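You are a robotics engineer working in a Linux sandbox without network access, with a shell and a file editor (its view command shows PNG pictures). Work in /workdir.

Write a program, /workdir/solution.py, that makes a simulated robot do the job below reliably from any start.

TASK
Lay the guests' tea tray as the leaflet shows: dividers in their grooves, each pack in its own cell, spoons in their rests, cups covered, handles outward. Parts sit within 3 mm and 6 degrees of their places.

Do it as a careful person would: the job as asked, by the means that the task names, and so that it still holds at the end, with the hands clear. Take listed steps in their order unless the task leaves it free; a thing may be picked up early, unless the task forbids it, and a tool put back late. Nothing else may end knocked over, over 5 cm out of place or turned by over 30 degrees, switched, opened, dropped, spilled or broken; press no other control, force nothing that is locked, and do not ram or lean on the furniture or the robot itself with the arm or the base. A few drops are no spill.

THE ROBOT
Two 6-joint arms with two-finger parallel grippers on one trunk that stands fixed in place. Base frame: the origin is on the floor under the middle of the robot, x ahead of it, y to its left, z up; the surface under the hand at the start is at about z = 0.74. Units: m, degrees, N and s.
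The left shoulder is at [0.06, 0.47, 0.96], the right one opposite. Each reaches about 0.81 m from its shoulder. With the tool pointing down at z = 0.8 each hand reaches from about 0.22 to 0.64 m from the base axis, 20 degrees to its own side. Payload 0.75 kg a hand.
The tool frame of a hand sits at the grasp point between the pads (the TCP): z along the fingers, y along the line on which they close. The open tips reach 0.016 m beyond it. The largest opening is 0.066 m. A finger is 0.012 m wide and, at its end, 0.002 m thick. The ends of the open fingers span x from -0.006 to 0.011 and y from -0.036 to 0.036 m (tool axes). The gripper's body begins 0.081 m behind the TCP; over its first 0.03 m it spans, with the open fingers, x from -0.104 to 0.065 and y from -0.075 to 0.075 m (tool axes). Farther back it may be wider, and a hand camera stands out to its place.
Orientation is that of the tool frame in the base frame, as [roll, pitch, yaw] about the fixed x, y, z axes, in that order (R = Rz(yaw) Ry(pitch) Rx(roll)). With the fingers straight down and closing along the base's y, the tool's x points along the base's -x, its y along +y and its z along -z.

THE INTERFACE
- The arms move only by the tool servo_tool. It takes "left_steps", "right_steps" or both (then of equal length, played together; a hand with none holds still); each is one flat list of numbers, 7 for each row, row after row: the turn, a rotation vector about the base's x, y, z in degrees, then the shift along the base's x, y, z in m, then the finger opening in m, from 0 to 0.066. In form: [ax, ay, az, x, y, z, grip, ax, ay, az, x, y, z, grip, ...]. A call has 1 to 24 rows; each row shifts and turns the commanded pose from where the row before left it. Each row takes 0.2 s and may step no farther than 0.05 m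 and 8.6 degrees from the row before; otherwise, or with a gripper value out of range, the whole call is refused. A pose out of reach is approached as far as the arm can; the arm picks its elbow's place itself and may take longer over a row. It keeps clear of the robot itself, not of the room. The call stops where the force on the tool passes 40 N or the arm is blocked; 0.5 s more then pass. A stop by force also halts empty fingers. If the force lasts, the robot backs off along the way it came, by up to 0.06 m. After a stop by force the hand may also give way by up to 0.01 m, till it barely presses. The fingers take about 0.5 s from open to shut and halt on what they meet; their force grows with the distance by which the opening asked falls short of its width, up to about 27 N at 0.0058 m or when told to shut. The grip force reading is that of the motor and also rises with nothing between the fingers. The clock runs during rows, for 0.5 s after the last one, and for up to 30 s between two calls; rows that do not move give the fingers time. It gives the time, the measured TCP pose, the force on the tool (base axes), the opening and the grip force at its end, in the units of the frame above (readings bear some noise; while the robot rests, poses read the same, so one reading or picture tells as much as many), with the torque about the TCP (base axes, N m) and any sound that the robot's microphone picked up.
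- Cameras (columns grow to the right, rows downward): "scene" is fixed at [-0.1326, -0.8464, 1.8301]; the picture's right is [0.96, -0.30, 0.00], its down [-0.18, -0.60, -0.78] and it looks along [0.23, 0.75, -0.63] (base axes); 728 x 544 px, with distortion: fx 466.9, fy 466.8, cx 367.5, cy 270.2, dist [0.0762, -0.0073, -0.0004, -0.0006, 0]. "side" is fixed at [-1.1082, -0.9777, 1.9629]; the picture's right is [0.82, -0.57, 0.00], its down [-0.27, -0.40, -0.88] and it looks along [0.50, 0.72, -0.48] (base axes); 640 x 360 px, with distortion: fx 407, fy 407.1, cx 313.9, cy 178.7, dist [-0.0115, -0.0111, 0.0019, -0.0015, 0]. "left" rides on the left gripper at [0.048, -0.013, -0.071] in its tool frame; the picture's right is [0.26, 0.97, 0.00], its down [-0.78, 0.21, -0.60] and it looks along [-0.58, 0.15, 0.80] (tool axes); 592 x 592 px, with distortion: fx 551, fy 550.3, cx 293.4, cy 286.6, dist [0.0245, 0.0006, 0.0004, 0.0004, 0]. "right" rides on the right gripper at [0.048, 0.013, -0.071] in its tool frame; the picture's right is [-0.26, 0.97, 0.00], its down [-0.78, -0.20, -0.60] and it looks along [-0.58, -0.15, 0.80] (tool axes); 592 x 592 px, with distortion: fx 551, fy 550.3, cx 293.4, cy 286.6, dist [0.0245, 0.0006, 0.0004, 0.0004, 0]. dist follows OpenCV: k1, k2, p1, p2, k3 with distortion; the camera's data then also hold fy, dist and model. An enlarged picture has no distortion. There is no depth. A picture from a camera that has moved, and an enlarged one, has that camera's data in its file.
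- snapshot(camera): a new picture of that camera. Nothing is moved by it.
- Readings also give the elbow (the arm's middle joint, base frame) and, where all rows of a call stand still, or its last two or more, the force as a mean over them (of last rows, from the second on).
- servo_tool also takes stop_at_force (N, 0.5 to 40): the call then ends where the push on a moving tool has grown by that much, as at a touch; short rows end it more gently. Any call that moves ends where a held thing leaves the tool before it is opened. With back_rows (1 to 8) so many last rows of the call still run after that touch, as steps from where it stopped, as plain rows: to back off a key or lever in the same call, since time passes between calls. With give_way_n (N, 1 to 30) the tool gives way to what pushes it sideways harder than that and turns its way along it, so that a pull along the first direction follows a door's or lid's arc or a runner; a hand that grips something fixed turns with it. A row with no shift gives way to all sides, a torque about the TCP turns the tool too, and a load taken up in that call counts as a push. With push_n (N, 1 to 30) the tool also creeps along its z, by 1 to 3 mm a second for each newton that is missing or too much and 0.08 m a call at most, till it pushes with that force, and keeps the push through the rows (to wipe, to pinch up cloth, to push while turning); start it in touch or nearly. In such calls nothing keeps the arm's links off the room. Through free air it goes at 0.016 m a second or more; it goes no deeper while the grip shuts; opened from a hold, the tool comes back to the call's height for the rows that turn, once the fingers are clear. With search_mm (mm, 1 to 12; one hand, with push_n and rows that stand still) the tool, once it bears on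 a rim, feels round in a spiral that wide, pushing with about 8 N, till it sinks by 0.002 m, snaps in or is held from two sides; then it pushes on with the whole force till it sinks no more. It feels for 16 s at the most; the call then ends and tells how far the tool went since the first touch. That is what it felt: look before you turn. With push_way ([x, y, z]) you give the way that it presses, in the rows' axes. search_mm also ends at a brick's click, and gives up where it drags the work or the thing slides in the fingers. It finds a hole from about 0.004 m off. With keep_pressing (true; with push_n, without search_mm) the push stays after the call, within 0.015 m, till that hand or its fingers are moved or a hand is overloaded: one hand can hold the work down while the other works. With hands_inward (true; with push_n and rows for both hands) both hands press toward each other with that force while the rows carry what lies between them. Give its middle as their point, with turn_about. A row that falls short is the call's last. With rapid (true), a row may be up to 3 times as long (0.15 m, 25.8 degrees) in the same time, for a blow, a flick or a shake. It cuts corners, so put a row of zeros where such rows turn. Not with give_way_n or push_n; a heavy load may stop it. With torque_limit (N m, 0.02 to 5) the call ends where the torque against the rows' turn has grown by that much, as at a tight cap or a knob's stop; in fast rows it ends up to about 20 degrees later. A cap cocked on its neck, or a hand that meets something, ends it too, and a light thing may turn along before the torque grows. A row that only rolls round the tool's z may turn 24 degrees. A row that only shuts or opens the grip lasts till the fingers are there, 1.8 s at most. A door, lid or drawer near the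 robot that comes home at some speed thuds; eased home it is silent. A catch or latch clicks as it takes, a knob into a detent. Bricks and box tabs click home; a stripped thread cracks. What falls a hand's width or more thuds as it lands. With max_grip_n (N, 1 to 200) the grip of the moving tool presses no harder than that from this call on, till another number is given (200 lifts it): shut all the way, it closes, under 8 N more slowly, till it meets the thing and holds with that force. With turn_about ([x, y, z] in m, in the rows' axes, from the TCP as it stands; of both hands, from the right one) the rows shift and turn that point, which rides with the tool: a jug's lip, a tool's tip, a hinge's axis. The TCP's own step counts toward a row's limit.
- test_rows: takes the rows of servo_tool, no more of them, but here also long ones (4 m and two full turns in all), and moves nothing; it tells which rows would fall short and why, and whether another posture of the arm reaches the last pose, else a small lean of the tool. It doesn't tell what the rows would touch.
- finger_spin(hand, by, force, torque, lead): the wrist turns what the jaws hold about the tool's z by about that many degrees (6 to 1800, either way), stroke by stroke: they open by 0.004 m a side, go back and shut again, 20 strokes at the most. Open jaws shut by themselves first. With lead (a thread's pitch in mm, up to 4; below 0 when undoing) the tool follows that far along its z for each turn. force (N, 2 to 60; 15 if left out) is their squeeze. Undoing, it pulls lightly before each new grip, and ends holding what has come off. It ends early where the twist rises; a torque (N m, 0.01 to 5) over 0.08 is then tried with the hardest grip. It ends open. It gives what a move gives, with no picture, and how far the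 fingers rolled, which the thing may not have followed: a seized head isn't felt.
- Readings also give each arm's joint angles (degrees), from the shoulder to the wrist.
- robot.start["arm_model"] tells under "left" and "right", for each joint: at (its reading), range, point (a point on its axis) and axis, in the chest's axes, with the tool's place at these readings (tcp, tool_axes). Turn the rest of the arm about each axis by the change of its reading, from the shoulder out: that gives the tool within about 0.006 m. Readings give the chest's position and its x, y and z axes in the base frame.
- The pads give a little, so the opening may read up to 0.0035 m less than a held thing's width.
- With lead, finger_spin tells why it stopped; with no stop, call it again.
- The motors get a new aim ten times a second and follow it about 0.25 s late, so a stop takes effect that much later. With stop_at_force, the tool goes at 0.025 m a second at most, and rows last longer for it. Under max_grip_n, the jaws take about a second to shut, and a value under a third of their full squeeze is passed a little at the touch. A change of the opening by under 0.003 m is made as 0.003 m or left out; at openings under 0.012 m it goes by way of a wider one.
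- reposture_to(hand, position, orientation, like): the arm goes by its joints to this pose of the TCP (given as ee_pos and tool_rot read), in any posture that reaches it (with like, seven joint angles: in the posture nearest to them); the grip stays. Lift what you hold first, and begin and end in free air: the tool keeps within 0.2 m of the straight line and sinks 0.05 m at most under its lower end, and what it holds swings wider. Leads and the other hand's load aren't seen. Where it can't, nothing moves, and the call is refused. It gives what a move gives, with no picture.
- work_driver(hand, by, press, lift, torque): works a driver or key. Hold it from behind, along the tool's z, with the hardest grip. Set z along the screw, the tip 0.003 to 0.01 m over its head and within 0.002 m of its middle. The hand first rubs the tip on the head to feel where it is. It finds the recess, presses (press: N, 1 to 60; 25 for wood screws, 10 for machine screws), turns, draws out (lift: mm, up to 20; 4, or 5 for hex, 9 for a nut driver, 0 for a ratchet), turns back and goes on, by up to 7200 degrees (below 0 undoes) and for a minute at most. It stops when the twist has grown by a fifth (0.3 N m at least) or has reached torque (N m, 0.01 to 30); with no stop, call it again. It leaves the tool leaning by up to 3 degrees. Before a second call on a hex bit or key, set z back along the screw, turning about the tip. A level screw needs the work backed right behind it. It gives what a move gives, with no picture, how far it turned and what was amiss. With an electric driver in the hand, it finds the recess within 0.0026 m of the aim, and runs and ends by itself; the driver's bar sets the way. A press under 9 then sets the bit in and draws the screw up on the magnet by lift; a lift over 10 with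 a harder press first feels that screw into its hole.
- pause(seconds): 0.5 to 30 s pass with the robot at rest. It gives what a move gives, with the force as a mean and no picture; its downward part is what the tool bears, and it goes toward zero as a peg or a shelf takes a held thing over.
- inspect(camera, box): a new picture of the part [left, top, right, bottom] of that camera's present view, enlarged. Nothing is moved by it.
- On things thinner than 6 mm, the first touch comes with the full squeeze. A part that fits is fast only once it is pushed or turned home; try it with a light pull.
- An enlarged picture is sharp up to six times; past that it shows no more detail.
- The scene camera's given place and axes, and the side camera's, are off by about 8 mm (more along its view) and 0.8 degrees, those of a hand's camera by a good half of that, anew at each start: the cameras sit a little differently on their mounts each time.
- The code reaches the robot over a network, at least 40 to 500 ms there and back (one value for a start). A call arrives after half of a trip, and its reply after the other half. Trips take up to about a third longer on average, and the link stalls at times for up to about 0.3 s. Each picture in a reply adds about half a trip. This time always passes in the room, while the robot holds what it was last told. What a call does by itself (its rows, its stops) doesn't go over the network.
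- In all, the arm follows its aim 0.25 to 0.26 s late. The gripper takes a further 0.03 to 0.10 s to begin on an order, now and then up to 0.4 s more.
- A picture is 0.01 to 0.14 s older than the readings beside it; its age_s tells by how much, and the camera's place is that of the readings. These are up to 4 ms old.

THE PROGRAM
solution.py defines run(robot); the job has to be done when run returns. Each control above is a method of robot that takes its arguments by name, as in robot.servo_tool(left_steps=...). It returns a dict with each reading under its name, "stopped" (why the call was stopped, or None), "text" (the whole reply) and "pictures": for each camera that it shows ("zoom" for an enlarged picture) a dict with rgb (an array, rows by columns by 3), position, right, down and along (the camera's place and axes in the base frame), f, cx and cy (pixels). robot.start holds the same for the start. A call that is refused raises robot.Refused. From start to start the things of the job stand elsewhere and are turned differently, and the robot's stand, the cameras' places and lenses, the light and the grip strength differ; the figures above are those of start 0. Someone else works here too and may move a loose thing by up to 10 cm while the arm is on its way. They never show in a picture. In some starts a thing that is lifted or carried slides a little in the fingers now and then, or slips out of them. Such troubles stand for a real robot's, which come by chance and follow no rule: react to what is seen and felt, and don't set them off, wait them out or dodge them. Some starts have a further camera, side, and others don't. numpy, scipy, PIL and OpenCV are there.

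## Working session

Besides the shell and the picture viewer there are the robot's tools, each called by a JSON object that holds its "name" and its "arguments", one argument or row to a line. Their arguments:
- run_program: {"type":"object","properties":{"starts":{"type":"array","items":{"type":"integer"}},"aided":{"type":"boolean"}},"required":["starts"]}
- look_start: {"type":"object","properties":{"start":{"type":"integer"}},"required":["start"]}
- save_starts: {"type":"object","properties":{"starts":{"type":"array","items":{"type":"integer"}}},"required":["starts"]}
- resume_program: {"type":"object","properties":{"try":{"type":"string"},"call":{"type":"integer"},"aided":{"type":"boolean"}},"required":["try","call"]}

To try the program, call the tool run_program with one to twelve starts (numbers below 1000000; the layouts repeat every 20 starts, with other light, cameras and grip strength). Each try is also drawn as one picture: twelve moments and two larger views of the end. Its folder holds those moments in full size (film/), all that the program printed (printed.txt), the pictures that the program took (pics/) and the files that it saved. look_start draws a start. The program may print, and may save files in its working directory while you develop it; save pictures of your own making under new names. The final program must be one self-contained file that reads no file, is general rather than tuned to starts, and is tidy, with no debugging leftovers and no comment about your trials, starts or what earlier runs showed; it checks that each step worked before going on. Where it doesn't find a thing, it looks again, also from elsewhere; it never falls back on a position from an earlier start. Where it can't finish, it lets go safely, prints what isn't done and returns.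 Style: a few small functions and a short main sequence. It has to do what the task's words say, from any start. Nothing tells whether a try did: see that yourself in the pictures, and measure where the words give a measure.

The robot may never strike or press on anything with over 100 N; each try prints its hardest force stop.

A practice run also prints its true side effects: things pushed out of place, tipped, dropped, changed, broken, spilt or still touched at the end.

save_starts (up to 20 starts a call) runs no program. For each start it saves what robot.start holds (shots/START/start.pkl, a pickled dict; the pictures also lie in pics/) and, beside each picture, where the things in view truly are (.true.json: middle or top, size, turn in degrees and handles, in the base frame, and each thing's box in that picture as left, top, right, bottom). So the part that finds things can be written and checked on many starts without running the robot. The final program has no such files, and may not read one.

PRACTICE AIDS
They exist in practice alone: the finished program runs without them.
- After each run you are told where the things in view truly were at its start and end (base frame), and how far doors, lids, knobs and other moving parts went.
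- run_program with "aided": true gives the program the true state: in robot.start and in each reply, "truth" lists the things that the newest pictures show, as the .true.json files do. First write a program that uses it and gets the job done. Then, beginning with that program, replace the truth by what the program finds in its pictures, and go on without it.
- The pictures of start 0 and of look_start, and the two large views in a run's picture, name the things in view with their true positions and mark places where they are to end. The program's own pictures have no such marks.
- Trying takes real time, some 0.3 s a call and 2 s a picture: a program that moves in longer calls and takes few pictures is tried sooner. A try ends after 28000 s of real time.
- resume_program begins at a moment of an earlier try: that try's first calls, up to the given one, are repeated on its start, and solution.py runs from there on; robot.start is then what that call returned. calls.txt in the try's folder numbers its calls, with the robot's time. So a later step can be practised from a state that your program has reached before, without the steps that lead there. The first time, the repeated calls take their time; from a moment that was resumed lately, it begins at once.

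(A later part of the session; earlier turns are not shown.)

```bash
cd /workdir && cat src/a_geom.py src/b_shape.py src/c_view.py
```

```text
"""Lays the guests' tea tray as the leaflet shows.

The hand cameras find the tray and the parts by fitting their known shapes to the pictures.
The tray also serves as the target on which both arms are calibrated.
Lengths are metres (shapes are written in millimetres), angles degrees, poses 4 x 4 matrices.
"""
import collections
import contextlib
import copy
import functools
import itertools

import cv2
import numpy as np
from scipy.interpolate import interp1d
from scipy.ndimage import gaussian_filter, percentile_filter
from scipy.spatial import ConvexHull
from scipy.spatial.transform import Rotation

MM = 0.001
TABLE = 0.74
BOARD = TABLE + 0.008
OPEN = 0.066


# ---------------------------------------------------------------- poses

def turn(axis, angle):
    i, j = {"x": (1, 2), "y": (2, 0), "z": (0, 1)}[axis]
    a = np.radians(angle)
    T = np.tile(np.eye(4), np.shape(a) + (1, 1))
    T[..., i, i] = T[..., j, j] = np.cos(a)
    T[..., j, i], T[..., i, j] = np.sin(a), -np.sin(a)
    return T


def shift(x=0.0, y=0.0, z=0.0):
    p = np.stack(np.broadcast_arrays(x, y, z), -1)
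    T = np.tile(np.eye(4), p.shape[:-1] + (1, 1))
    T[..., :3, 3] = p
    return T


def pose(R, p):
    T = shift(*p)
    T[:3, :3] = R
    return T


def rolled(angles, p):
    """The pose with a roll, pitch and yaw at a position."""
    return pose(Rotation.from_euler("xyz", angles, degrees=True).as_matrix(), p)


def twist(x):
    """The pose with rotation vector x[:3] (radians) and shift x[3:]."""
    return pose(Rotation.from_rotvec(x[:3]).as_matrix(), x[3:])


def untwist(T):
    return np.r_[Rotation.from_matrix(T[:3, :3]).as_rotvec(), T[:3, 3]]


def inv(T):
    return np.linalg.inv(T)


def moved(T, points):
    return points @ np.swapaxes(T[..., :3, :3], -1, -2) + T[..., None, :3, 3]


def norm(v):
    return np.linalg.norm(v, axis=-1)


def unit(v):
    return v / (norm(v)[..., None] + 1e-12)


def heading(T):
    return np.degrees(np.arctan2(T[1, 0], T[0, 0]))


def tilt(T):
    return np.degrees(np.arccos(np.clip(T[..., 2, 2], -1, 1)))


def spread(degrees, millimetres):
    """Standard deviations of a twist."""
    return np.r_[np.radians(degrees) * np.ones(3), np.multiply(millimetres, MM) * np.ones(3)]


# ---------------------------------------------------------------- kinematics

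UPPER, FORE, HAND, BEND = 0.30594, 0.3, 0.1997, 11.31
SIGN = {"left": -1, "right": 1}
JOINT_LOW, JOINT_HIGH = (-100, -98, 24, -125, 12, -168), (150, 69, 152, 125, 121, 168)


def shoulder(side):
    return np.array([0.06, -SIGN[side] * 0.47, 0.96])


def links(side, q):
    """Poses of the elbow, the wrist and the tool at joint angles q."""
    s, q = SIGN[side], np.moveaxis(q, -1, 0)
    elbow = shift(*shoulder(side)) @ turn("z", s * q[0]) @ turn("y", q[1] + BEND) @ shift(z=UPPER)
    wrist = elbow @ turn("y", q[2] - BEND - 90) @ shift(FORE)
    hand = wrist @ turn("x", s * q[3]) @ turn("y", q[4]) @ turn("x", s * q[5])
    return elbow, wrist, hand @ turn("y", 90) @ shift(z=HAND)


def forward(side, q):
    return links(side, q)[2]


def inverse(side, T):
    """Joint angles for tool poses; beyond its reach the arm comes out stretched."""
    s, w = SIGN[side], T[..., :3, 3] - HAND * T[..., :3, 2] - shoulder(side)
    waist = np.degrees(np.arctan2(w[..., 1], w[..., 0]))
    bend = np.arccos(np.clip((norm(w) ** 2 - UPPER ** 2 - FORE ** 2) / (2 * UPPER * FORE), -1, 1))
    lift = np.arctan2(norm(w[..., :2]), w[..., 2]) - np.arctan2(FORE * np.sin(bend), UPPER + FORE * np.cos(bend))
    M = turn("y", 90 - np.degrees(lift + bend)) @ turn("z", -waist) @ T @ turn("y", -90)
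    return np.stack([s * waist, np.degrees(lift) - BEND, np.degrees(bend) + BEND,
                     s * np.degrees(np.arctan2(M[..., 1, 0], -M[..., 2, 0])),
                     np.degrees(np.arccos(np.clip(M[..., 0, 0], -1, 1))),
                     s * np.degrees(np.arctan2(M[..., 0, 1], M[..., 0, 2]))], -1)


def slack(q):
    """Degrees left to the nearest joint limit."""
    return np.minimum(q - JOINT_LOW, JOINT_HIGH - q).min(-1)


# ---------------------------------------------------------------- shapes

def edge(a, b, n1, n2, sharp=True, step=4.0):
    """Samples of an edge as rows of point, direction, the two faces' normals and sharpness."""
    a, b = np.array(a, float), np.array(b, float)
    count = max(1, int(norm(b - a) / step))
    along = (np.arange(count)[:, None] + 0.5) / count
    return np.c_[(a + along * (b - a)) * MM, np.tile(np.r_[unit(b - a), n1, n2, sharp], (count, 1))]


def convex(corners, sharp=True, step=4.0):
    hull, rows = ConvexHull(corners), []
    for face, k in itertools.product(range(len(hull.simplices)), range(3)):
        other = hull.neighbors[face, k]
        m, n = hull.equations[[face, other], :3]
        if face < other and m @ n < 0.999:
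            rows.append(edge(*hull.points[np.delete(hull.simplices[face], k)], m, n, sharp, step))
    return np.vstack(rows), hull.points * MM


def block(x0, x1, y0, y1, z0, z1, step=4.0):
    return convex(list(itertools.product((x0, x1), (y0, y1), (z0, z1))), step=step)


def lathe(*profile, at=np.eye(4), facets=40):
    """A round body from (radius, height) points that run from its foot over its outside."""
    line = np.array([(r, 0, z) for r, z in profile], float)
    normals = np.cross((0, 1, 0), unit(np.diff(line, axis=0)))
    rings = [np.r_[p * MM, 0, 1, 0, m, n, m @ n < 0.8] for p, m, n in zip(line[1:-1], normals, normals[1:])]
    half = turn("z", 180 / facets)[:3, :3]
    ribs = [edge(a, b, half @ n, n @ half, False) for a, b, n in zip(line, line[1:], normals) if abs(n[2]) < 0.99]
    rows = np.vstack(rings + ribs)
    turns = turn("z", np.arange(facets) * 360 / facets)
    rows = np.vstack([placed(at @ T, rows) for T in turns])
    return rows, moved(at @ turns[::2], line * MM).reshape(-1, 3)


def rod(a, b, radius):
    """A tube between two points (x, z) of the plane y = 0."""
    d = np.subtract(b, a)
    at = shift(a[0] * MM, 0, a[1] * MM) @ turn("y", np.degrees(np.arctan2(*d)))
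    rows, corners = lathe((0, 0), (radius, 0), (radius, norm(d)), (0, norm(d)), at=at, facets=12)
    return rows[rows[:, 12] == 0], corners


def ring(x, y, z, radius, upright=False):
    """A circular edge on a level face, or on an upright round one."""
    normal = (1, 0, 0) if upright else (0, 0, 1)
    row = np.r_[radius * MM, 0, 0, 0, 1, 0, normal, normal, 1][None]
    return np.vstack([placed(shift(x * MM, y * MM, z * MM) @ turn("z", a), row) for a in range(0, 360, 9)])


def placed(T, rows):
    vectors = rows[:, :12].reshape(-1, 4, 3) @ T[:3, :3].T
    vectors[:, 0] += T[:3, 3]
    vectors[:, 1] = unit(vectors[:, 1])
    return np.c_[vectors.reshape(-1, 12), rows[:, 12]]


class Shape:
    """A union of convex pieces: its edge samples, and the corners and planes of each piece."""

    def __init__(self, *pieces, marks=()):
        self.hulls = [corners[ConvexHull(corners).vertices] for _, corners in pieces]
        planes = [np.unique(ConvexHull(h).equations.round(6), axis=0) for h in self.hulls]
        self.planes, self.firsts = np.vstack(planes), np.cumsum([0] + [len(p) for p in planes[:-1]])
        self.corners = np.vstack(self.hulls)
        self.radius = norm(self.corners).max()
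        rows = np.vstack([rows for rows, _ in pieces])
        p, m, n = rows[:, :3], rows[:, 6:9] * MM / 5, rows[:, 9:12] * MM / 5
        filled = sum(self.depth(p + step) > 0 for step in (m + n, m - n, n - m))
        self.edges = np.vstack([rows[(filled % 2 == 0) | (abs((m * n).sum(1)) > 1e-9)], *marks])

    def depth(self, points):
        """How far points lie inside the shape (negative: outside)."""
        beyond = points @ self.planes[:, :3].T + self.planes[:, 3]
        return -np.maximum.reduceat(beyond, self.firsts, axis=1).min(1)

    def hides(self, points, eye, margin):
        """Which points the shape, grown by the margin, hides from the eye."""
        a = points @ self.planes[:, :3].T + self.planes[:, 3] - margin
        b = self.planes[:, :3] @ eye + self.planes[:, 3] - margin
        cross = a / (a - b + 1e-12)
        enters = np.maximum.reduceat(np.where(a > 0, np.where(b > 0, 2, cross), 0), self.firsts, axis=1)
        leaves = np.minimum.reduceat(np.where(b > 0, cross, 1), self.firsts, axis=1)
        return (enters < leaves).any(1)


def spoon_rests(xs, ys, z):
    pieces = []
    for x, y in itertools.product(xs, ys):
        pieces.append(block(x - 10.3, x + 10.3, y - 3, y + 3, z, z + 12, 3))
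        pieces += [block(x + 6.4 * s, x + 10.3 * s, y - 3, y + 3, z + 12, z + 18, 3) for s in (-1, 1)]
    return pieces


def tray_shape():
    pieces = [block(-170, 170, -120, 120, 0, 20, 7), *spoon_rests((-50, 50), (-29, -90), 20)]
    for s in (-1, 1):
        pieces += [block(-170, 170, 114 * s, 120 * s, 20, 26, 7), block(164 * s, 170 * s, -114, 114, 20, 26, 7),
                   block(-156, 4, 76 + 29 * s, 76 + 33 * s, 20, 50, 5),
                   block(-76 + 74 * s, -76 + 80 * s, 47, 105, 20, 50, 5)]
        pieces += [block(a, b, 76 + 25 * s, 76 + 29 * s, 20, 50)
                   for a, b in ((-150, -116.5), (-111.5, -78.5), (-73.5, -40.5), (-35.5, -2))]
    return Shape(*pieces, marks=[ring(x, y, 20, r) for x, y, r in RECESSES])


def finger(s, gap):
    """The outline of a finger's blade, then the bulge behind it."""
    blade = [*itertools.product((-0.3, 9.5), (-0.2, 1.6), [15]), *itertools.product((-18.7, 19.2), (5, 24.3), [-35])]
    bulge = [(x * k, y, z) for k in (-1, 1) for y in (5, 24.5) for x, z in ((18, -29), (29, -35), (33, -46), (21, -76))]
    blade, bulge = (np.add(points, (0, gap / 2, 0)) * (1, s, 1) for points in (blade, bulge))
    rows, corners = convex(blade, False, 1.0)
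    return (rows[rows[:, 2] > -0.026], corners), (rows[:0], bulge * MM)


@functools.cache
def fingers(gap):
    return Shape(*finger(-1, gap), *finger(1, gap))


RECESSES = (110, 68, 27), (108, -40, 31), (-108, -40, 31), (0, -18, 17), (0, -78, 17)
HANDLE = [rod(a, b, 3.5) for a, b in itertools.pairwise(((29, 22), (43, 25), (49, 32), (49, 51), (43, 57), (29, 57)))]
BOWL = shift(0, 41 * MM) @ np.diag([1, 17.5 / 12, 1, 1])
TRAY = tray_shape()
RACK_BOARD = Shape(block(-120, 120, -150, 150, 0, 8, 7), block(-100, 100, -37, 37, 8, 24, 5))
SPOON_BOARD = Shape(block(-120, 120, -150, 150, 0, 8, 7), *spoon_rests((-90, -35), (-120, -59), 8))
DIVIDER = Shape(block(-1.85, 1.85, -28.25, 28.25, 0, 48, 3))
PACK = Shape(block(-16, 16, -24, 24, 0, 66, 3))
MILK = Shape(lathe((0, 0), (13.9, 0), (17, 26.4), (0, 26.4)), lathe((0, 26.4), (18.5, 26.4), (18.5, 27.3), (0, 27.3)))
BOTTLE = Shape(lathe((0, 0), (26.1, 0), (26.1, 100), (14, 126), (0, 126)),
               lathe((0, 128), (15, 128), (15, 142), (0, 142)),
               marks=[ring(0, 0, 40.5, 26.1, True), ring(0, 0, 85.5, 26.1, True)])
SPOON = Shape(block(-4.6, 4.6, -58, 24, 0, 3, 3), lathe((0, -1), (7, 0), (12, 3.5), (0, 3.5), at=BOWL))
CUP_HANDLE = Shape(*HANDLE)
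CUP = Shape(lathe((0, 0), (26.5, 0), (30, 3), (30, 66), (0, 66)), *HANDLE, marks=[ring(0, 0, 66, 26.5)])
COVER = Shape(lathe((0, 0), (25, 0), (25, 6), (0, 6)), lathe((0, 6), (31, 6), (31, 8.5), (8, 12.5), (0, 12.5)),
              lathe((0, 12.5), (8, 12.5), (8, 26), (7, 28.8), (0, 28.8)))
PALM = Shape(block(-22, 22, -75, 75, -100, -76), block(38, 66, -24, 24, -94, -69), block(-114, -35, -36, 36, -141, -98),
             block(-38, 38, -38, 38, -228, -100))


# ---------------------------------------------------------------- fitting shapes to pictures

COLOURS = {  # hue and saturation, each from and to
    "wood": (14, 50, 0.22, 1), "table": (75, 170, 0.08, 0.5), "white": (0, 360, 0, 0.3),
    "green": (110, 160, 0.55, 1), "red": (-15, 16, 0.65, 1), "purple": (250, 300, 0.35, 1),
    "yellow": (42, 58, 0.65, 1), "teal": (160, 192, 0.25, 1), "blue": (203, 245, 0.28, 1)}


class View:
    """A picture with the pose of its camera."""

    def __init__(self, picture):
        self.rgb = np.ascontiguousarray(picture["rgb"], np.uint8)
        axes = np.array([picture["right"], picture["down"], picture["along"]]).T
        self.read = self.pose = pose(Rotation.from_matrix(axes).as_matrix(), picture["position"])
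        self.focal = np.array([picture["f"], picture.get("fy", picture["f"])])
        self.centre = np.array([picture["cx"], picture["cy"]])
        self.lens = np.array(picture.get("dist", np.zeros(5)))
        self.blind, self.maps, self.inner_edges = np.zeros(self.rgb.shape[:2], np.uint8), {}, True

    def project(self, points):
        c = moved(inv(self.pose), points)
        xy = np.clip(c[..., :2] / np.maximum(c[..., 2:], 1e-4), -3, 3)
        r, (k1, k2, p1, p2, _) = (xy * xy).sum(-1, keepdims=True), self.lens
        return (xy * (1 + k1 * r + k2 * r * r + 2 * xy @ [[p2], [p1]]) + r * (p2, p1)) * self.focal + self.centre

    def mask(self, shape, T, margin):
        """Marks the pixels that a shape near the camera covers."""
        size = np.array(self.blind.shape[::-1])
        grid = np.stack(np.meshgrid(*[np.arange(1.5, n, 4) for n in size]), -1)
        xy = (grid.reshape(-1, 2) - self.centre) / self.focal
        xy /= 1 + self.lens[0] * (xy * xy).sum(1, keepdims=True)
        C = inv(T) @ self.pose
        hidden = shape.hides(moved(C, np.c_[xy, np.ones(len(xy))]), C[:3, 3], margin)
        self.blind = cv2.dilate(cv2.resize(np.uint8(hidden.reshape(grid.shape[:2])), size), np.ones((5, 5)))

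    def shows(self, pixels):
        size = np.array(self.blind.shape[::-1])
        at = np.clip(pixels, 0, size - 1).astype(int)
        return ((pixels > 4) & (pixels < size - 5)).all(-1) & (self.blind[at[..., 1], at[..., 0]] == 0)

    def coloured(self, colour):
        """Which pixels have a colour, at half the picture's size."""
        if colour not in self.maps:
            small = cv2.pyrDown(self.rgb).astype(np.float32) / self.arm.cast
            hue, saturation, value = cv2.split(cv2.cvtColor(small, cv2.COLOR_RGB2HSV))
            for name, (a, b, low, high) in COLOURS.items():
                self.maps[name] = ((hue - a) % 360 <= b - a) & (saturation >= low) & (saturation <= high) & (value > 14)
            self.maps["white"] &= ~self.maps["table"]
            self.maps["blue and white"] = self.maps["blue"] | self.maps["white"]
        return self.maps[colour]

    def mark_strange(self, fixtures, parts):
        """Maps the sharp edges that the known things do not account for."""
        smooth = cv2.GaussianBlur(self.rgb, (0, 0), 0.8).astype(np.float32)
        contrast = 2 * np.hypot(*norm(np.array(np.gradient(smooth, axis=(0, 1))))) / (smooth.mean(2) + 25)
        strange = contrast ** 2 / (contrast ** 2 + 0.15 ** 2)
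        for shape, T in fixtures:
            _, pixels, normals = self.outline(shape, T)
            along = 7 * normals[:, ::-1] * (1, -1)
            cv2.polylines(strange, np.int32(np.stack([pixels - along, pixels + along], 1)), False, 0, 6)
        for corners in (moved(T, hull) for shape, T in parts for hull in shape.hulls):
            hull = cv2.convexHull(np.int32(self.project(corners)))
            cv2.polylines(cv2.fillConvexPoly(strange, hull, 0), [hull], True, 0, 6)
        self.maps["strange"] = cv2.dilate(strange, np.ones((3, 3)))[::2, ::2]

    def stencil(self, colour):
        """This view with nothing in it but the outlines of one colour."""
        view = copy.copy(self)
        view.rgb = cv2.cvtColor(cv2.pyrUp(cv2.medianBlur(60 * np.uint8(self.coloured(colour)), 3)), cv2.COLOR_GRAY2RGB)
        view.inner_edges = False
        return view

    def sample(self, image, points):
        """A half-size image's values where points appear, and whether they are in view."""
        pixels = self.project(points)
        seen = self.shows(pixels)
        at = (pixels * seen[..., None] / 2 + 0.5).astype(int)
        return image[at[..., 1], at[..., 0]] * seen, seen

    def outline(self, shape, T, others=()):
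        """The visible edge samples of a shape: points in its frame, pixels and pixel normals."""
        eye, e = (inv(T) @ self.pose)[:3, 3], shape.edges
        a, b = (((eye - e[:, :3]) * e[:, k:k + 3]).sum(1) > 0 for k in (6, 9))
        e = e[np.where((e[:, 12] > 0) & self.inner_edges, a | b, a != b)]
        e = e[self.shows(self.project(moved(T, e[:, :3])))]
        e = e[~shape.hides(e[:, :3], eye, -0.4 * MM)]
        for other, at, margin in others:
            back = inv(at)
            e = e[~other.hides(moved(back @ T, e[:, :3]), (back @ self.pose)[:3, 3], margin)]
        pixels = self.project(moved(T, e[:, :3]))
        along = unit(self.project(moved(T, e[:, :3] + 1e-4 * e[:, 3:6])) - pixels)
        return e[:, :3], pixels, along[:, ::-1] * (-1, 1)

    def nearest_edges(self, pixels, normals, reach):
        """Offset along each normal to the likeliest edge, and that edge's clarity (0 to 1)."""
        half = int(3 * reach + 3)
        steps, side = np.arange(-half, half + 1), normals[:, None, ::-1] * (1, -1)
        lines = pixels[:, None] + steps[:, None] * normals[:, None]
        strips = [cv2.remap(self.rgb, (lines + k * side).astype(np.float32), None, cv2.INTER_LINEAR,
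                            borderMode=cv2.BORDER_REPLICATE).astype(np.float32) for k in (-2.6, -1.3, 0, 1.3, 2.6)]
        mean = sum(strips) / 5
        across = norm(mean[:, 2:] - mean[:, :-2])
        lengthwise = norm(strips[0] + strips[1] - strips[3] - strips[4])[:, 2:-2] / 2
        before, here, after = across[:, :-2], across[:, 1:-1], across[:, 2:]
        contrast = np.maximum(here - 0.5 * lengthwise, 0) / (mean[:, 2:-2].mean(2) + 25)
        clarity = ((here >= after) & (here > before)) * contrast ** 2 / (contrast ** 2 + 0.15 ** 2)
        at = np.arange(len(pixels)), (clarity * np.exp(-0.3 * (steps[2:-2] / reach) ** 2)).argmax(1)
        fine = 0.5 * (before - after)[at] / ((before + after - 2 * here)[at] - 1e-6)
        return steps[2:-2][at[1]] + np.clip(fine, -0.5, 0.5), clarity[at]

    def sensitivity(self, T, points, normals):
        """How a twist of the pose T moves its points along their pixel normals."""
        C = inv(self.pose) @ T
        c, n = moved(C, points), normals * self.focal
        g = np.c_[n / c[:, 2:], -(n * c[:, :2]).sum(1) / c[:, 2] ** 2] @ C[:3, :3]
        return np.c_[np.cross(points, g), g]


def fit(shape, start, views, reaches, freedom, others=()):
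    """Fits a pose to the pictures' edges, coarse to fine. Gives pose, share of edges met, information."""
    T, prior = start, np.diag(freedom ** -2.0)
    for reach in reaches:
        rows = []
        for view in views:
            points, pixels, normals = view.outline(shape, T, others)
            if len(points):
                offset, clarity = view.nearest_edges(pixels, normals, reach)
                rows.append(np.c_[view.sensitivity(T, points, normals), offset, clarity])
        if not rows:
            return start, 0.0, prior
        rows = np.vstack(rows)
        J, offset, clarity, x = rows[:, :6], rows[:, 6], rows[:, 7], np.zeros(6)
        for _ in range(4):
            weight = clarity / (1 + ((offset - J @ x) / (0.8 * reach)) ** 2) ** 2 / reach ** 2
            information = J.T @ (J * weight[:, None]) + prior
            x = np.linalg.solve(information, J.T @ (weight * offset) - prior @ untwist(inv(start) @ T))
        T = T @ twist(x)
    return T, (clarity * np.exp(-0.5 * ((offset - J @ x) / reach) ** 2)).sum() / (len(rows) + 15), information


def fit_about(shape, start, views, reaches, freedom, others=()):
    """Like fit, but a poor result is tried again from starts all round, as far off as the freedom allows."""
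    best = fit(shape, start, views, reaches, freedom, others)
    for angle in range(0, 360, 60):
        if 0 < best[1] < 0.55:
            aside = turn("z", angle)[:3, 0] * 1.5 * freedom[3:].max()
            best = max(best, fit(shape, shift(*aside) @ start, views, reaches, freedom, others), key=lambda f: f[1])
    return best


def votes(views, colour, points):
    """For each point, the share of the views in which it shows the colour."""
    hits, seen = np.sum([view.sample(view.coloured(colour), points) for view in views], 0)
    return hits / (seen + 0.5)
```

```bash
cd /workdir && cat src/h_plan.py src/e_look.py
```

```text
# ---------------------------------------------------------------- grips, obstacles and plans

PINCH, TIP_CORNERS = np.array([4.5, 0, 8]) * MM, np.array([(-0.3, 0, 17), (9.5, 0, 17)]) * MM
TIP = TIP_CORNERS.mean(0)
BACK, SPARE, CARRY_COST = 0.07, 11, 4.0
MARGINS, BEYOND_EDGE = (1, 3, 6, 10, 16), 0.002

Grips = collections.namedtuple("Grips", "tool width cost press")
Carry = collections.namedtuple("Carry", "cost arm start grip width press end settle")


def skin(hulls, step):
    """Points spread over the surfaces of convex pieces."""
    points = []
    for hull in hulls:
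        planes = ConvexHull(hull).equations
        axes = [np.linspace(a, b, int((b - a) / step) + 2) for a, b in zip(hull.min(0), hull.max(0))]
        p = np.stack(np.meshgrid(*axes), -1).reshape(-1, 3)
        p = p[abs((p @ planes[:, :3].T + planes[:, 3]).max(1)) < 0.7 * step]
        for _ in range(8):
            beyond = p @ planes[:, :3].T + planes[:, 3]
            p = p - planes[beyond.argmax(1), :3] * beyond.max(1)[:, None]
        points.append(p)
    return np.vstack(points)


@functools.cache
def hand(gap):
    """Points on the hand with its fingers this many millimetres apart."""
    hulls = fingers(gap).hulls
    return np.vstack([skin(hulls[::2], 6 * MM), skin(hulls[1::2], 14 * MM), skin(PALM.hulls, 22 * MM)])


def opening(width):
    return min(66, round(width + SPARE))


@functools.cache
def grips(kind):
    """Tool poses in the part's frame at which the hand clears the part.

    A thin part that lies flat is taken with the very tips, which are then pressed down on the ground.
    """
    rows = []
    for (width, frames, point, cost), lean in itertools.product(kind.holds, range(-176, 184, 8)):
        for G in shift(*np.multiply(point, MM)) @ frames @ turn("y", 180 + lean) @ shift(*-PINCH):
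            points = hand(opening(width))
            if (kind.shape.depth(moved(G, points)) < np.where(points[:, 2] > -0.04, -1 * MM, -5 * MM)).all():
                rows.append((G, width, cost, 0))
                for rest in kind.rests if kind.thin else ():
                    lack = 1.5 * MM - moved(rest @ G, TIP_CORNERS)[:, 2].min()
                    if lack > 0 and tilt(rest @ G) > 130:
                        rows.append((shift(*lack * rest[2, :3]) @ G, width, cost + 1, 3 * MM))
    return Grips(*map(np.array, zip(*rows)))


def cells(points):
    at = (points[..., :2] - np.array(AREA)[:, 0]) / MM
    return np.clip(at, 0, np.ptp(AREA, axis=1) / MM - 2).round().astype(np.int32)


def paint(heights, things):
    for hull in sorted((moved(T, hull) for shape, T in things for hull in shape.hulls), key=lambda h: h[:, 2].max()):
        cv2.fillConvexPoly(heights, cv2.convexHull(cells(hull)[:, ::-1]), hull[:, 2].max())
    return heights


def disc(radius):
    return cv2.getStructuringElement(cv2.MORPH_ELLIPSE, (2 * radius + 1,) * 2)


def bare_ground(views, things):
    """Heights without the job's things: whatever else is not seen to be table counts as an obstacle."""
    points = grid(*AREA, 4 * MM, TABLE)
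    size = np.round(np.ptp(AREA, axis=1)[::-1] / MM).astype(int)
    unknown = cv2.resize(np.float32(votes(views, "table", points)), size) < 0.2
    known = cv2.dilate(paint(np.zeros(unknown.shape, np.float32), things), disc(12)) > 0
    x = AREA[0][0] + np.arange(size[1])[:, None] * MM
    other = cv2.morphologyEx(np.uint8(unknown & ~known), cv2.MORPH_OPEN, disc(9))
    front = percentile_filter((x * other * (x < 0.33)).max(0), 65, 400)
    obstacles = other * np.interp(x, (0.7, 0.8), (0.022, 0.12))
    return np.float32(TABLE + np.where(x <= front + 0.015 * other, BEYOND_EDGE, obstacles))


class Terrain:
    """The heights of all that stands on the table, and the same grown by each margin."""

    def __init__(self, ground, things, shunned=()):
        self.heights, self.shunned = paint(ground.copy(), things), shunned
        self.grown = np.array([cv2.dilate(self.heights, disc(m)) + np.float32(m * MM) for m in MARGINS])
        self.front = AREA[0][0] + MM * np.median((abs(ground - TABLE - BEYOND_EDGE) < 0.1 * MM).sum(0))

    def lack(self, points, level):
        """How far a set of points would have to rise to keep a margin from everything."""
        at = cells(points)
        return (self.grown[level, at[..., 0], at[..., 1]] - points[..., 2]).max(-1)

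    def supports(self, area, step):
        """A grid of points on whatever a thing would come to lie on."""
        points = grid(*area, step)
        at = cells(points)
        points[..., 2] = percentile_filter(self.heights[at[..., 0], at[..., 1]], 65, round(0.025 / step))
        return points

    def crowding(self, tools, points):
        """The cost of the hand's nearness to other things (its tips may come nearest) and to poses that have failed."""
        level, cost = np.digitize(-points[:, 2], (0.0, 0.05)), np.zeros(len(tools))
        for first in range(0, len(tools), 200):
            body = moved(tools[first:first + 200], points)
            passed = sum(self.lack(body, margins) < 0 for margins in (0, level, level + 1, level + 2))
            cost[first:first + 200] = np.array([np.inf, 15, 1.2, 0.3, 0])[passed]
        return cost + sum(3 * np.exp(-((tools - T) ** 2 @ (3, 3, 3, 1000)).sum(1)) for T in self.shunned)

    def brink(self, poses):
        """The cost of being near the table's front edge."""
        return np.interp(poses[..., 0, 3] - self.front, (0.02, 0.11), (4, 0))

    def level_spots(self, tray, radius, spacing):
        """Places where a part of this radius (millimetres) can stand for a while, densest between the arms."""
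        heights = self.heights[::3, ::3].copy()
        for x, y, r in RECESSES:
            cv2.circle(heights, cells(moved(tray, np.array([[x, y, 0]]) * MM))[0, ::-1] // 3, r // 3 + 1, 0, -1)
        low, high = cv2.erode(heights, disc(radius // 3)), cv2.dilate(heights, disc(radius // 3 + 2))
        level = (high - low < MM) & (abs(high[..., None] - (TABLE, BOARD, TABLE + 0.02)) < 0.5 * MM).any(-1)
        points = np.c_[np.argwhere(level) * 3 * MM + np.array(AREA)[:, 0], high[level]]
        points = points[(points[:, 0] > 0.26) & (points[:, 0] < 0.58) & (abs(points[:, 1]) < 0.5)]
        spots = []
        while len(points):
            spots.append(points[norm(points[:, :2] - (0.3, 0)).argmin()])
            points = points[norm(points - spots[-1]) > spacing * (1 + 6 * abs(spots[-1][1]))]
        return shift(*np.reshape(spots, (-1, 3)).T)


def body_gap(tools):
    """The hand's distance from the beam on which the arms stand."""
    return norm(np.maximum(moved(tools, PALM.corners)[..., ::2] - (0.14, 0.8), 0)).min(-1)


def reach_cost(arm, tools):
    """The cost of the arm's posture at each tool pose: infinite where it cannot work there."""
    lean = 180 - tilt(tools)
    near = (lean < 62) & (norm(tools[..., :3, 3] - HAND * tools[..., :3, 2] - shoulder(arm.side)) < UPPER + FORE + 0.02)
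    T, cost = tools[near], np.full(lean.shape, np.inf, np.float32)
    q = arm.solve(T)
    room = np.min([slack(q), slack(arm.solve(T @ shift(z=-BACK))), slack(arm.solve(shift(z=0.05) @ T)) + 4], 0)
    posture = 8 / (np.maximum(room, 0) + 2) + (q[:, 3] / 90) ** 2 + 0.4 * (q[:, 5] / 120) ** 2
    cost[near] = np.where((room > 1) & (body_gap(T) > 0.062), (lean[near] / 35) ** 2 + posture, np.inf)
    return cost


def possible_stops(kind, start, vacant, tray, terrain):
    """Poses in which a part can be put down on its way: vacant places of its kind, and level ground."""
    stops = [T @ turn("z", yaw) for T in vacant for yaw in (range(0, 360, 30) if kind is CUPS else [0])]
    stops = [T for T in stops if kind is not CUPS or terrain.lack(moved(T, CUP_HANDLE.corners), 1) < 0]
    ways = 1 if tilt(start) < 45 else 3 if kind is PACKS or (kind is CUPS and tilt(start) > 135) else 2
    for rest in kind.rests[:ways]:
        yaws = range(0, 360 // len(kind.twins) if rest[2, 2] == 1 else 360, 30)
        radius = int(np.percentile(norm(moved(rest, kind.inside)[:, :2]), 75) / MM)
        spots = terrain.level_spots(tray, min(radius, 24), 0.02 if len(yaws) == 1 else 0.035)
        poses = (spots[:, None] @ turn("z", yaws) @ rest).reshape(-1, 4, 4)
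        stops += list(poses[terrain.lack(moved(poses, skin(kind.shape.hulls, 8 * MM)), 1) < 4.5 * MM])
    return stops


def cheapest_way(picks, puts):
    """The cheapest chain of carries from pose 0 to pose 1, as its cost and rows of arm, grip, from and to."""
    to_go = np.where(np.arange(picks.shape[1]) == 1, 0, np.inf).astype(np.float32)
    for _ in range(4):
        onward = puts + to_go[:, None]
        totals = (picks + onward.min(1, keepdims=True)).swapaxes(0, 1)
        to_go = totals.min((1, 2)) + CARRY_COST
        to_go[1] = 0
    way, here = [], 0
    while here != 1 and len(way) < 4:
        a, g = np.unravel_index(totals[here].argmin(), totals[here].shape)
        way.append((a, g, here, onward[a, :, g].argmin()))
        here = way[-1][-1]
    return to_go[0] - CARRY_COST, way


def slants(kind, start):
    """The poses in which a part may be let go so that it drops flat, with their costs in a place and on the ground.

    A spoon or a cover that lies upside down is stood on its end, right side up, and left to topple.
    """
    rolls = (0, -12, 12, -24, 24, -48, 48) if kind is SPOONS else (0,)
    rows = [(shift(z=abs(roll) * MM / 12) @ turn("y", roll), *[(roll / 18) ** 2] * 2) for roll in rolls]
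    if tilt(start) > 75 and kind in (SPOONS, COVERS):
        radius, angle, yaws = (0.058, 75, HALF_TURNS) if kind is SPOONS else (0.025, 40, ANY_TURN[::4])
        on_end = shift(y=-radius, z=2 * MM) @ turn("x", angle) @ shift(y=radius)
        rows += [(T @ on_end @ inv(T), np.inf, 8) for T in yaws]
    return map(np.array, zip(*rows))


def with_crowding(costs, tools, grip, terrain):
    """The costs of some grips with the open hand's nearness to other things added."""
    costs = costs.copy()
    for width in set(grip.width):
        usable = np.isfinite(costs) & (grip.width == width)
        costs[usable] += terrain.crowding(tools[usable], hand(opening(width)))
    return costs


def plan_carry(arms, kind, start, goal, stops, terrain):
    """The first carry on the cheapest way to the goal, which may lead over stops to change grip or hand."""
    grip, (aslant, in_place, on_ground) = grips(kind), slants(kind, start)
    poses = np.array([start, goal, *stops])[:, None, None] @ aslant[:, None] @ kind.twins
    costs = np.array([[reach_cost(arm, T[:, :, None] @ grip.tool) for T in poses] for arm in arms])
    costs += grip.cost + np.where(poses[:, :1, 0, 2, 3] < TABLE + 0.03, on_ground, in_place)[..., None, None]
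    picks, puts, checked = costs[:, :, 0].min(2), costs.min((2, 3)), set()
    brink = np.r_[0, 0, terrain.brink(poses[2:, 0, 0])].astype(np.float32)
    while True:
        cost, way = cheapest_way(picks, puts + brink[:, None])
        fresh = {(a, s) for a, _, *ends in way for s in ends} - checked
        if np.isinf(cost) or not fresh:
            break
        for a, s in fresh:
            costs[a, s] = with_crowding(costs[a, s], poses[s, :, :, None] @ grip.tool, grip, terrain)
            picks[a, s], puts[a, s] = costs[a, s, 0].min(0), costs[a, s].min((0, 1))
        checked |= fresh
    a, g, _, s = way[0]
    roll, twin = divmod(costs[a, s, :, :, g].argmin(), len(kind.twins))
    return Carry(cost, arms[a], poses[0, 0, costs[a, 0, 0, :, g].argmin()], grip.tool[g], grip.width[g], grip.press[g],
                 poses[s, roll, twin], inv(aslant[roll]))


def plan_drag(arms, kind, start, terrain):
    """The shift, the arm and the tool pose with which the shut fingertips drag a part to where more grips fit."""
    points, grip, plans = moved(start, skin(kind.shape.hulls, 4 * MM)), grips(kind), [(np.inf, None)]
    top = points[(points[:, 2] - norm((points - moved(start, kind.middle[None]))[:, :2])).argmax()]
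    yaws, leans, rolls = np.array(list(itertools.product(range(0, 360, 45), range(0, 46, 15), range(0, 360, 45)))).T
    tools = shift(*top) @ turn("z", yaws) @ turn("y", 180 + leans) @ turn("z", rolls) @ shift(*-TIP)
    for angle, length in itertools.product(range(0, 360, 30), (0.025, 0.05)):
        pull = length * turn("z", angle)[:3, 0]
        if terrain.lack(points + np.linspace(pull / 3, pull, 6)[:, None], 0).max() < 3.5 * MM:
            ends = np.array([tools, shift(*pull) @ tools])
            costs = np.array([reach_cost(arm, ends).sum(0) for arm in arms])
            costs += sum(terrain.crowding(T, hand(0)) for T in ends)
            after = shift(*pull) @ start @ kind.twins[:, None] @ grip.tool
            later = with_crowding(np.minimum(*[reach_cost(arm, after) for arm in arms]) + grip.cost, after, grip, terrain)
            total = costs.min() / 3 - 3 * np.log(np.exp(-later / 3).sum() + 1e-9) + terrain.brink(shift(*pull) @ start)
            a, k = np.unravel_index(costs.argmin(), costs.shape)
            plans.append((total, (pull, arms[a], tools[k])))
    return min(plans, key=lambda plan: plan[0])[1]


def route(arm, goal, terrain, body):
    """Legs to a tool pose: up, across as low as is safe, and down. It swerves from tall things and the table's edge."""
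    k, ways = np.arange(24), []
    elbow, wrist, read = links(arm.side, np.linspace(arm.angles, arm.solve(goal), len(k)))
    straight, forearm = arm.true(read), np.linspace(elbow[:, :3, 3], wrist[:, :3, 3], 16, axis=1) - (0, 0, 0.04)
    points = np.hstack([moved(straight, body), forearm])
    for swerve in (0, -0.15, 0.15, -0.3, 0.3, -0.45, 0.45):
        aside = np.outer(swerve * np.sin(np.pi * k / k[-1]), np.cross((0, 0, 1), (goal - arm.tool)[:3, 3]))
        lack = terrain.lack(points + aside[:, None], -1) + 4 * MM
        aside[:, 2] = (lack - 0.012 * (abs(k - k[:, None]) - 1).clip(0)).max(1).clip(0)
        tools = shift(*aside.T) @ straight
        q = np.unwrap(np.vstack([arm.angles, arm.solve(tools)]), period=360, axis=0)[1:]
        risks = (tools[:, 2, 3] + 2 * (terrain.front + 0.09 - tools[:, 0, 3]).clip(0)
                 + 20 * (0.06 - body_gap(tools)).clip(0) + 0.1 * (2 - slack(q)).clip(0))
        ways.append((risks.mean() + 0.03 * abs(swerve), aside[[0, -1], 2], np.clip(q, JOINT_LOW, JOINT_HIGH)))
    _, (up, down), across = min(ways, key=lambda way: way[0])
    rise = [*arm.solve(shift(z=np.linspace(0, up, 4)[1:-1]) @ arm.tool).clip(JOINT_LOW, JOINT_HIGH), across[0]]
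    fall = arm.solve(shift(z=np.linspace(down, 0, 4)[1:]) @ goal)
    return [rise][:int(up > 0)] + [across[1:]] + [fall][:int(down > 0)]


def tray_costs(arms, trays):
    """How awkward the whole job is for each pose of the tray, if each step's parts come from its usual side."""
    total = np.zeros(len(trays))
    for step in STEPS:
        grip = grips(step.kind)
        tools = np.array(step.places)[:, None, None] @ step.kind.twins[:, None] @ grip.tool[grip.cost < 2]
        steep = 180 - tilt(tools[0]) < (58 if step.kind is DIVIDERS else 45 if len(step.kind.twins) < 5 else 30)
        cost = {arm.side: np.array([reach_cost(arm, T @ tools[:, steep]).min(1) for T in trays]) for arm in arms}
        own = cost.pop(step.side)
        over = cost.popitem()[1] + CARRY_COST + (own.min(1, keepdims=True) if step.kind.thin else 2)
        total += np.minimum(np.minimum(own, over), 40).sum(1)
    return total


def free_pulls(tray, terrain):
    """The shifts by which the tray can be drawn nearer over bare table, each with its price."""
    outline = skin(TRAY.hulls[:1], 10 * MM) * (1, 1, 0)
    for dx, dy in itertools.product(np.arange(0, -0.24, -0.015), np.arange(-0.12, 0.121, 0.015)):
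        way, length = shift(*np.linspace((0, 0), (dx, dy), 10)[2:].T) @ tray, np.hypot(dx, dy)
        at = cells(moved(way, outline))
        overhang = (terrain.heights[at[-1, :, 0], at[-1, :, 1]] > TABLE + MM).mean()
        if length > 0.03 and overhang < 0.1 and (terrain.grown[1, at[..., 0], at[..., 1]] < TABLE + 0.006).all():
            yield np.array([dx, dy, 0]), 3 + 2 * (length > 0.048) + 15 * length + 150 * overhang


def rim_grips():
    """Tool poses in the tray's frame that pinch its rim."""
    tools = []
    for side, flip, lean, z in itertools.product((0, 90, 180, 270), (0, 180), range(-40, 41, 10), (0.0285, 0.0295)):
        out, length = (0.167, 0.101) if side % 180 else (0.117, 0.151)
        tools += [turn("z", side) @ shift(along, -out, z) @ turn("z", flip) @ turn("y", 180 + lean)
                  for along in np.arange(-0.15, 0.151, 0.01) if abs(along) < length]
    return np.array(tools) @ shift(*-PINCH)


def plan_pull(arms, tray, terrain, surroundings):
    """The shift, the arm and the grip on the rim for drawing the tray within reach; None if little is gained."""
    rim, plans = rim_grips(), [(tray_costs(arms, [tray])[0], None)]
    at_start = [reach_cost(arm, tray @ rim) for arm in arms] + terrain.crowding(tray @ rim, hand(17))
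    at_start += 500 * (rim[:, 2, 3] - 0.0365)
    for pull, price in free_pulls(tray, surroundings):
        aside = norm(unit((tray @ rim - tray)[:, :2, 3]) - unit(pull[:2]))
        costs = at_start + [reach_cost(arm, shift(*pull) @ tray @ rim) for arm in arms] + (aside / 0.12) ** 2
        a, k = np.unravel_index(costs.argmin(), costs.shape)
        total = tray_costs(arms, [shift(*pull) @ tray])[0] + price + max(costs.min() - 3, 0) / 3
        plans.append((total, (pull, arms[a], rim[k])))
    return min(plans, key=lambda plan: plan[0])[1]


# ---------------------------------------------------------------- choosing where to look from

def grid(xs, ys, step, z=0.0):
    x, y = np.meshgrid(np.arange(*xs, step), np.arange(*ys, step), indexing="ij")
    return np.stack([x, y, np.full_like(x, z)], -1)


@functools.cache
def outlooks(side):
    """Tool poses high above everything on the table, in all manner of directions."""
    u = np.random.default_rng(0).uniform((-40, 0.2, 0.94, -45, -25, -180), (80, 0.58, 1.16, 30, 25, 180), (3200, 6)).T
    T = (shift(*shoulder(side)[:2]) @ turn("z", SIGN[side] * u[0]) @ shift(u[1], 0, u[2])
         @ turn("x", u[4]) @ turn("y", 180 - u[3]) @ turn("z", u[5]))
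    hand, q = moved(T, PALM.corners), inverse(side, T)
    safe = (hand[..., 2].min(1) > 0.94) & (hand[..., 0].max(1) < 0.66) & (T[:, 0, 3] > 0.2)
    return T[safe & (slack(q) > 8) & (abs(q[:, 3]) < 60) & (q[:, 4] > 30)]


def best_outlook(arm, points, earlier, near):
    """The tool pose that adds most to what the earlier views show of the points."""
    T = outlooks(arm.side)
    cameras, lens = T @ arm.mount, arm.lens
    rays = cameras[:, None, :3, 3] - points
    shown = lens.shows(lens.project(moved(lens.pose @ inv(cameras), points)))
    worth = shown * unit(rays)[..., 2] * np.minimum(1, near / norm(rays))
    for view in earlier:
        novelty = norm(unit(rays) - unit(view.pose[:3, 3] - points))
        worth = worth * np.where(view.shows(view.project(points)), np.clip(novelty, 0.15, 0.55), 1)
    effort = abs(arm.solve(T) - arm.angles).max(1)
    return T[(worth.sum(1) / (1 + effort / 400)).argmax()]


def spine(side, q):
    """Points along the forearm and the hand."""
    elbow, wrist, tool = (T[..., :3, 3] for T in links(side, q))
    return np.concatenate([np.linspace(elbow, wrist, 5, axis=-2), np.linspace(wrist, tool, 4, axis=-2)], -2)


def best_vantage(arm, things, others, earlier):
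    """The tool pose, well clear of the other arm, that best shows some things round a spot from a new side."""
    spot, view = things[0][1][:3, 3], copy.copy(arm.lens)
    T = outlooks(arm.side)
    T = T[view.shows(view.project(moved(inv(T), spot + 0.05 * np.r_[np.eye(3), -np.eye(3)]))).all(1)]
    ways = spine(arm.side, np.linspace(arm.angles, arm.solve(T), 7)[1:])
    gaps = norm(ways[..., None, :] - spine(arm.partner.side, arm.partner.angles)).min((0, 2, 3))
    T, worth = T[gaps > min(0.24, gaps.max() - MM)][:250], []
    for view.pose in T @ arm.mount:
        ray = view.pose[:3, 3] - spot
        outlines = [moved(at, view.outline(shape, at, others + things[:k] + things[k + 1:])[0])
                    for k, (shape, at, _) in enumerate(things)]
        samples = [(norm(points - spot) < 0.08).sum() for points in outlines]
        novelty = np.prod([min(norm(unit(ray) - unit(other.pose[:3, 3] - spot)), 0.9) ** 2 for other in earlier])
        worth.append(np.sqrt(np.prod(samples) / max(norm(ray), 0.4)) * novelty)
    return T[np.argmax(worth / (1 + abs(arm.solve(T) - arm.angles).max(1) / 400))]
```

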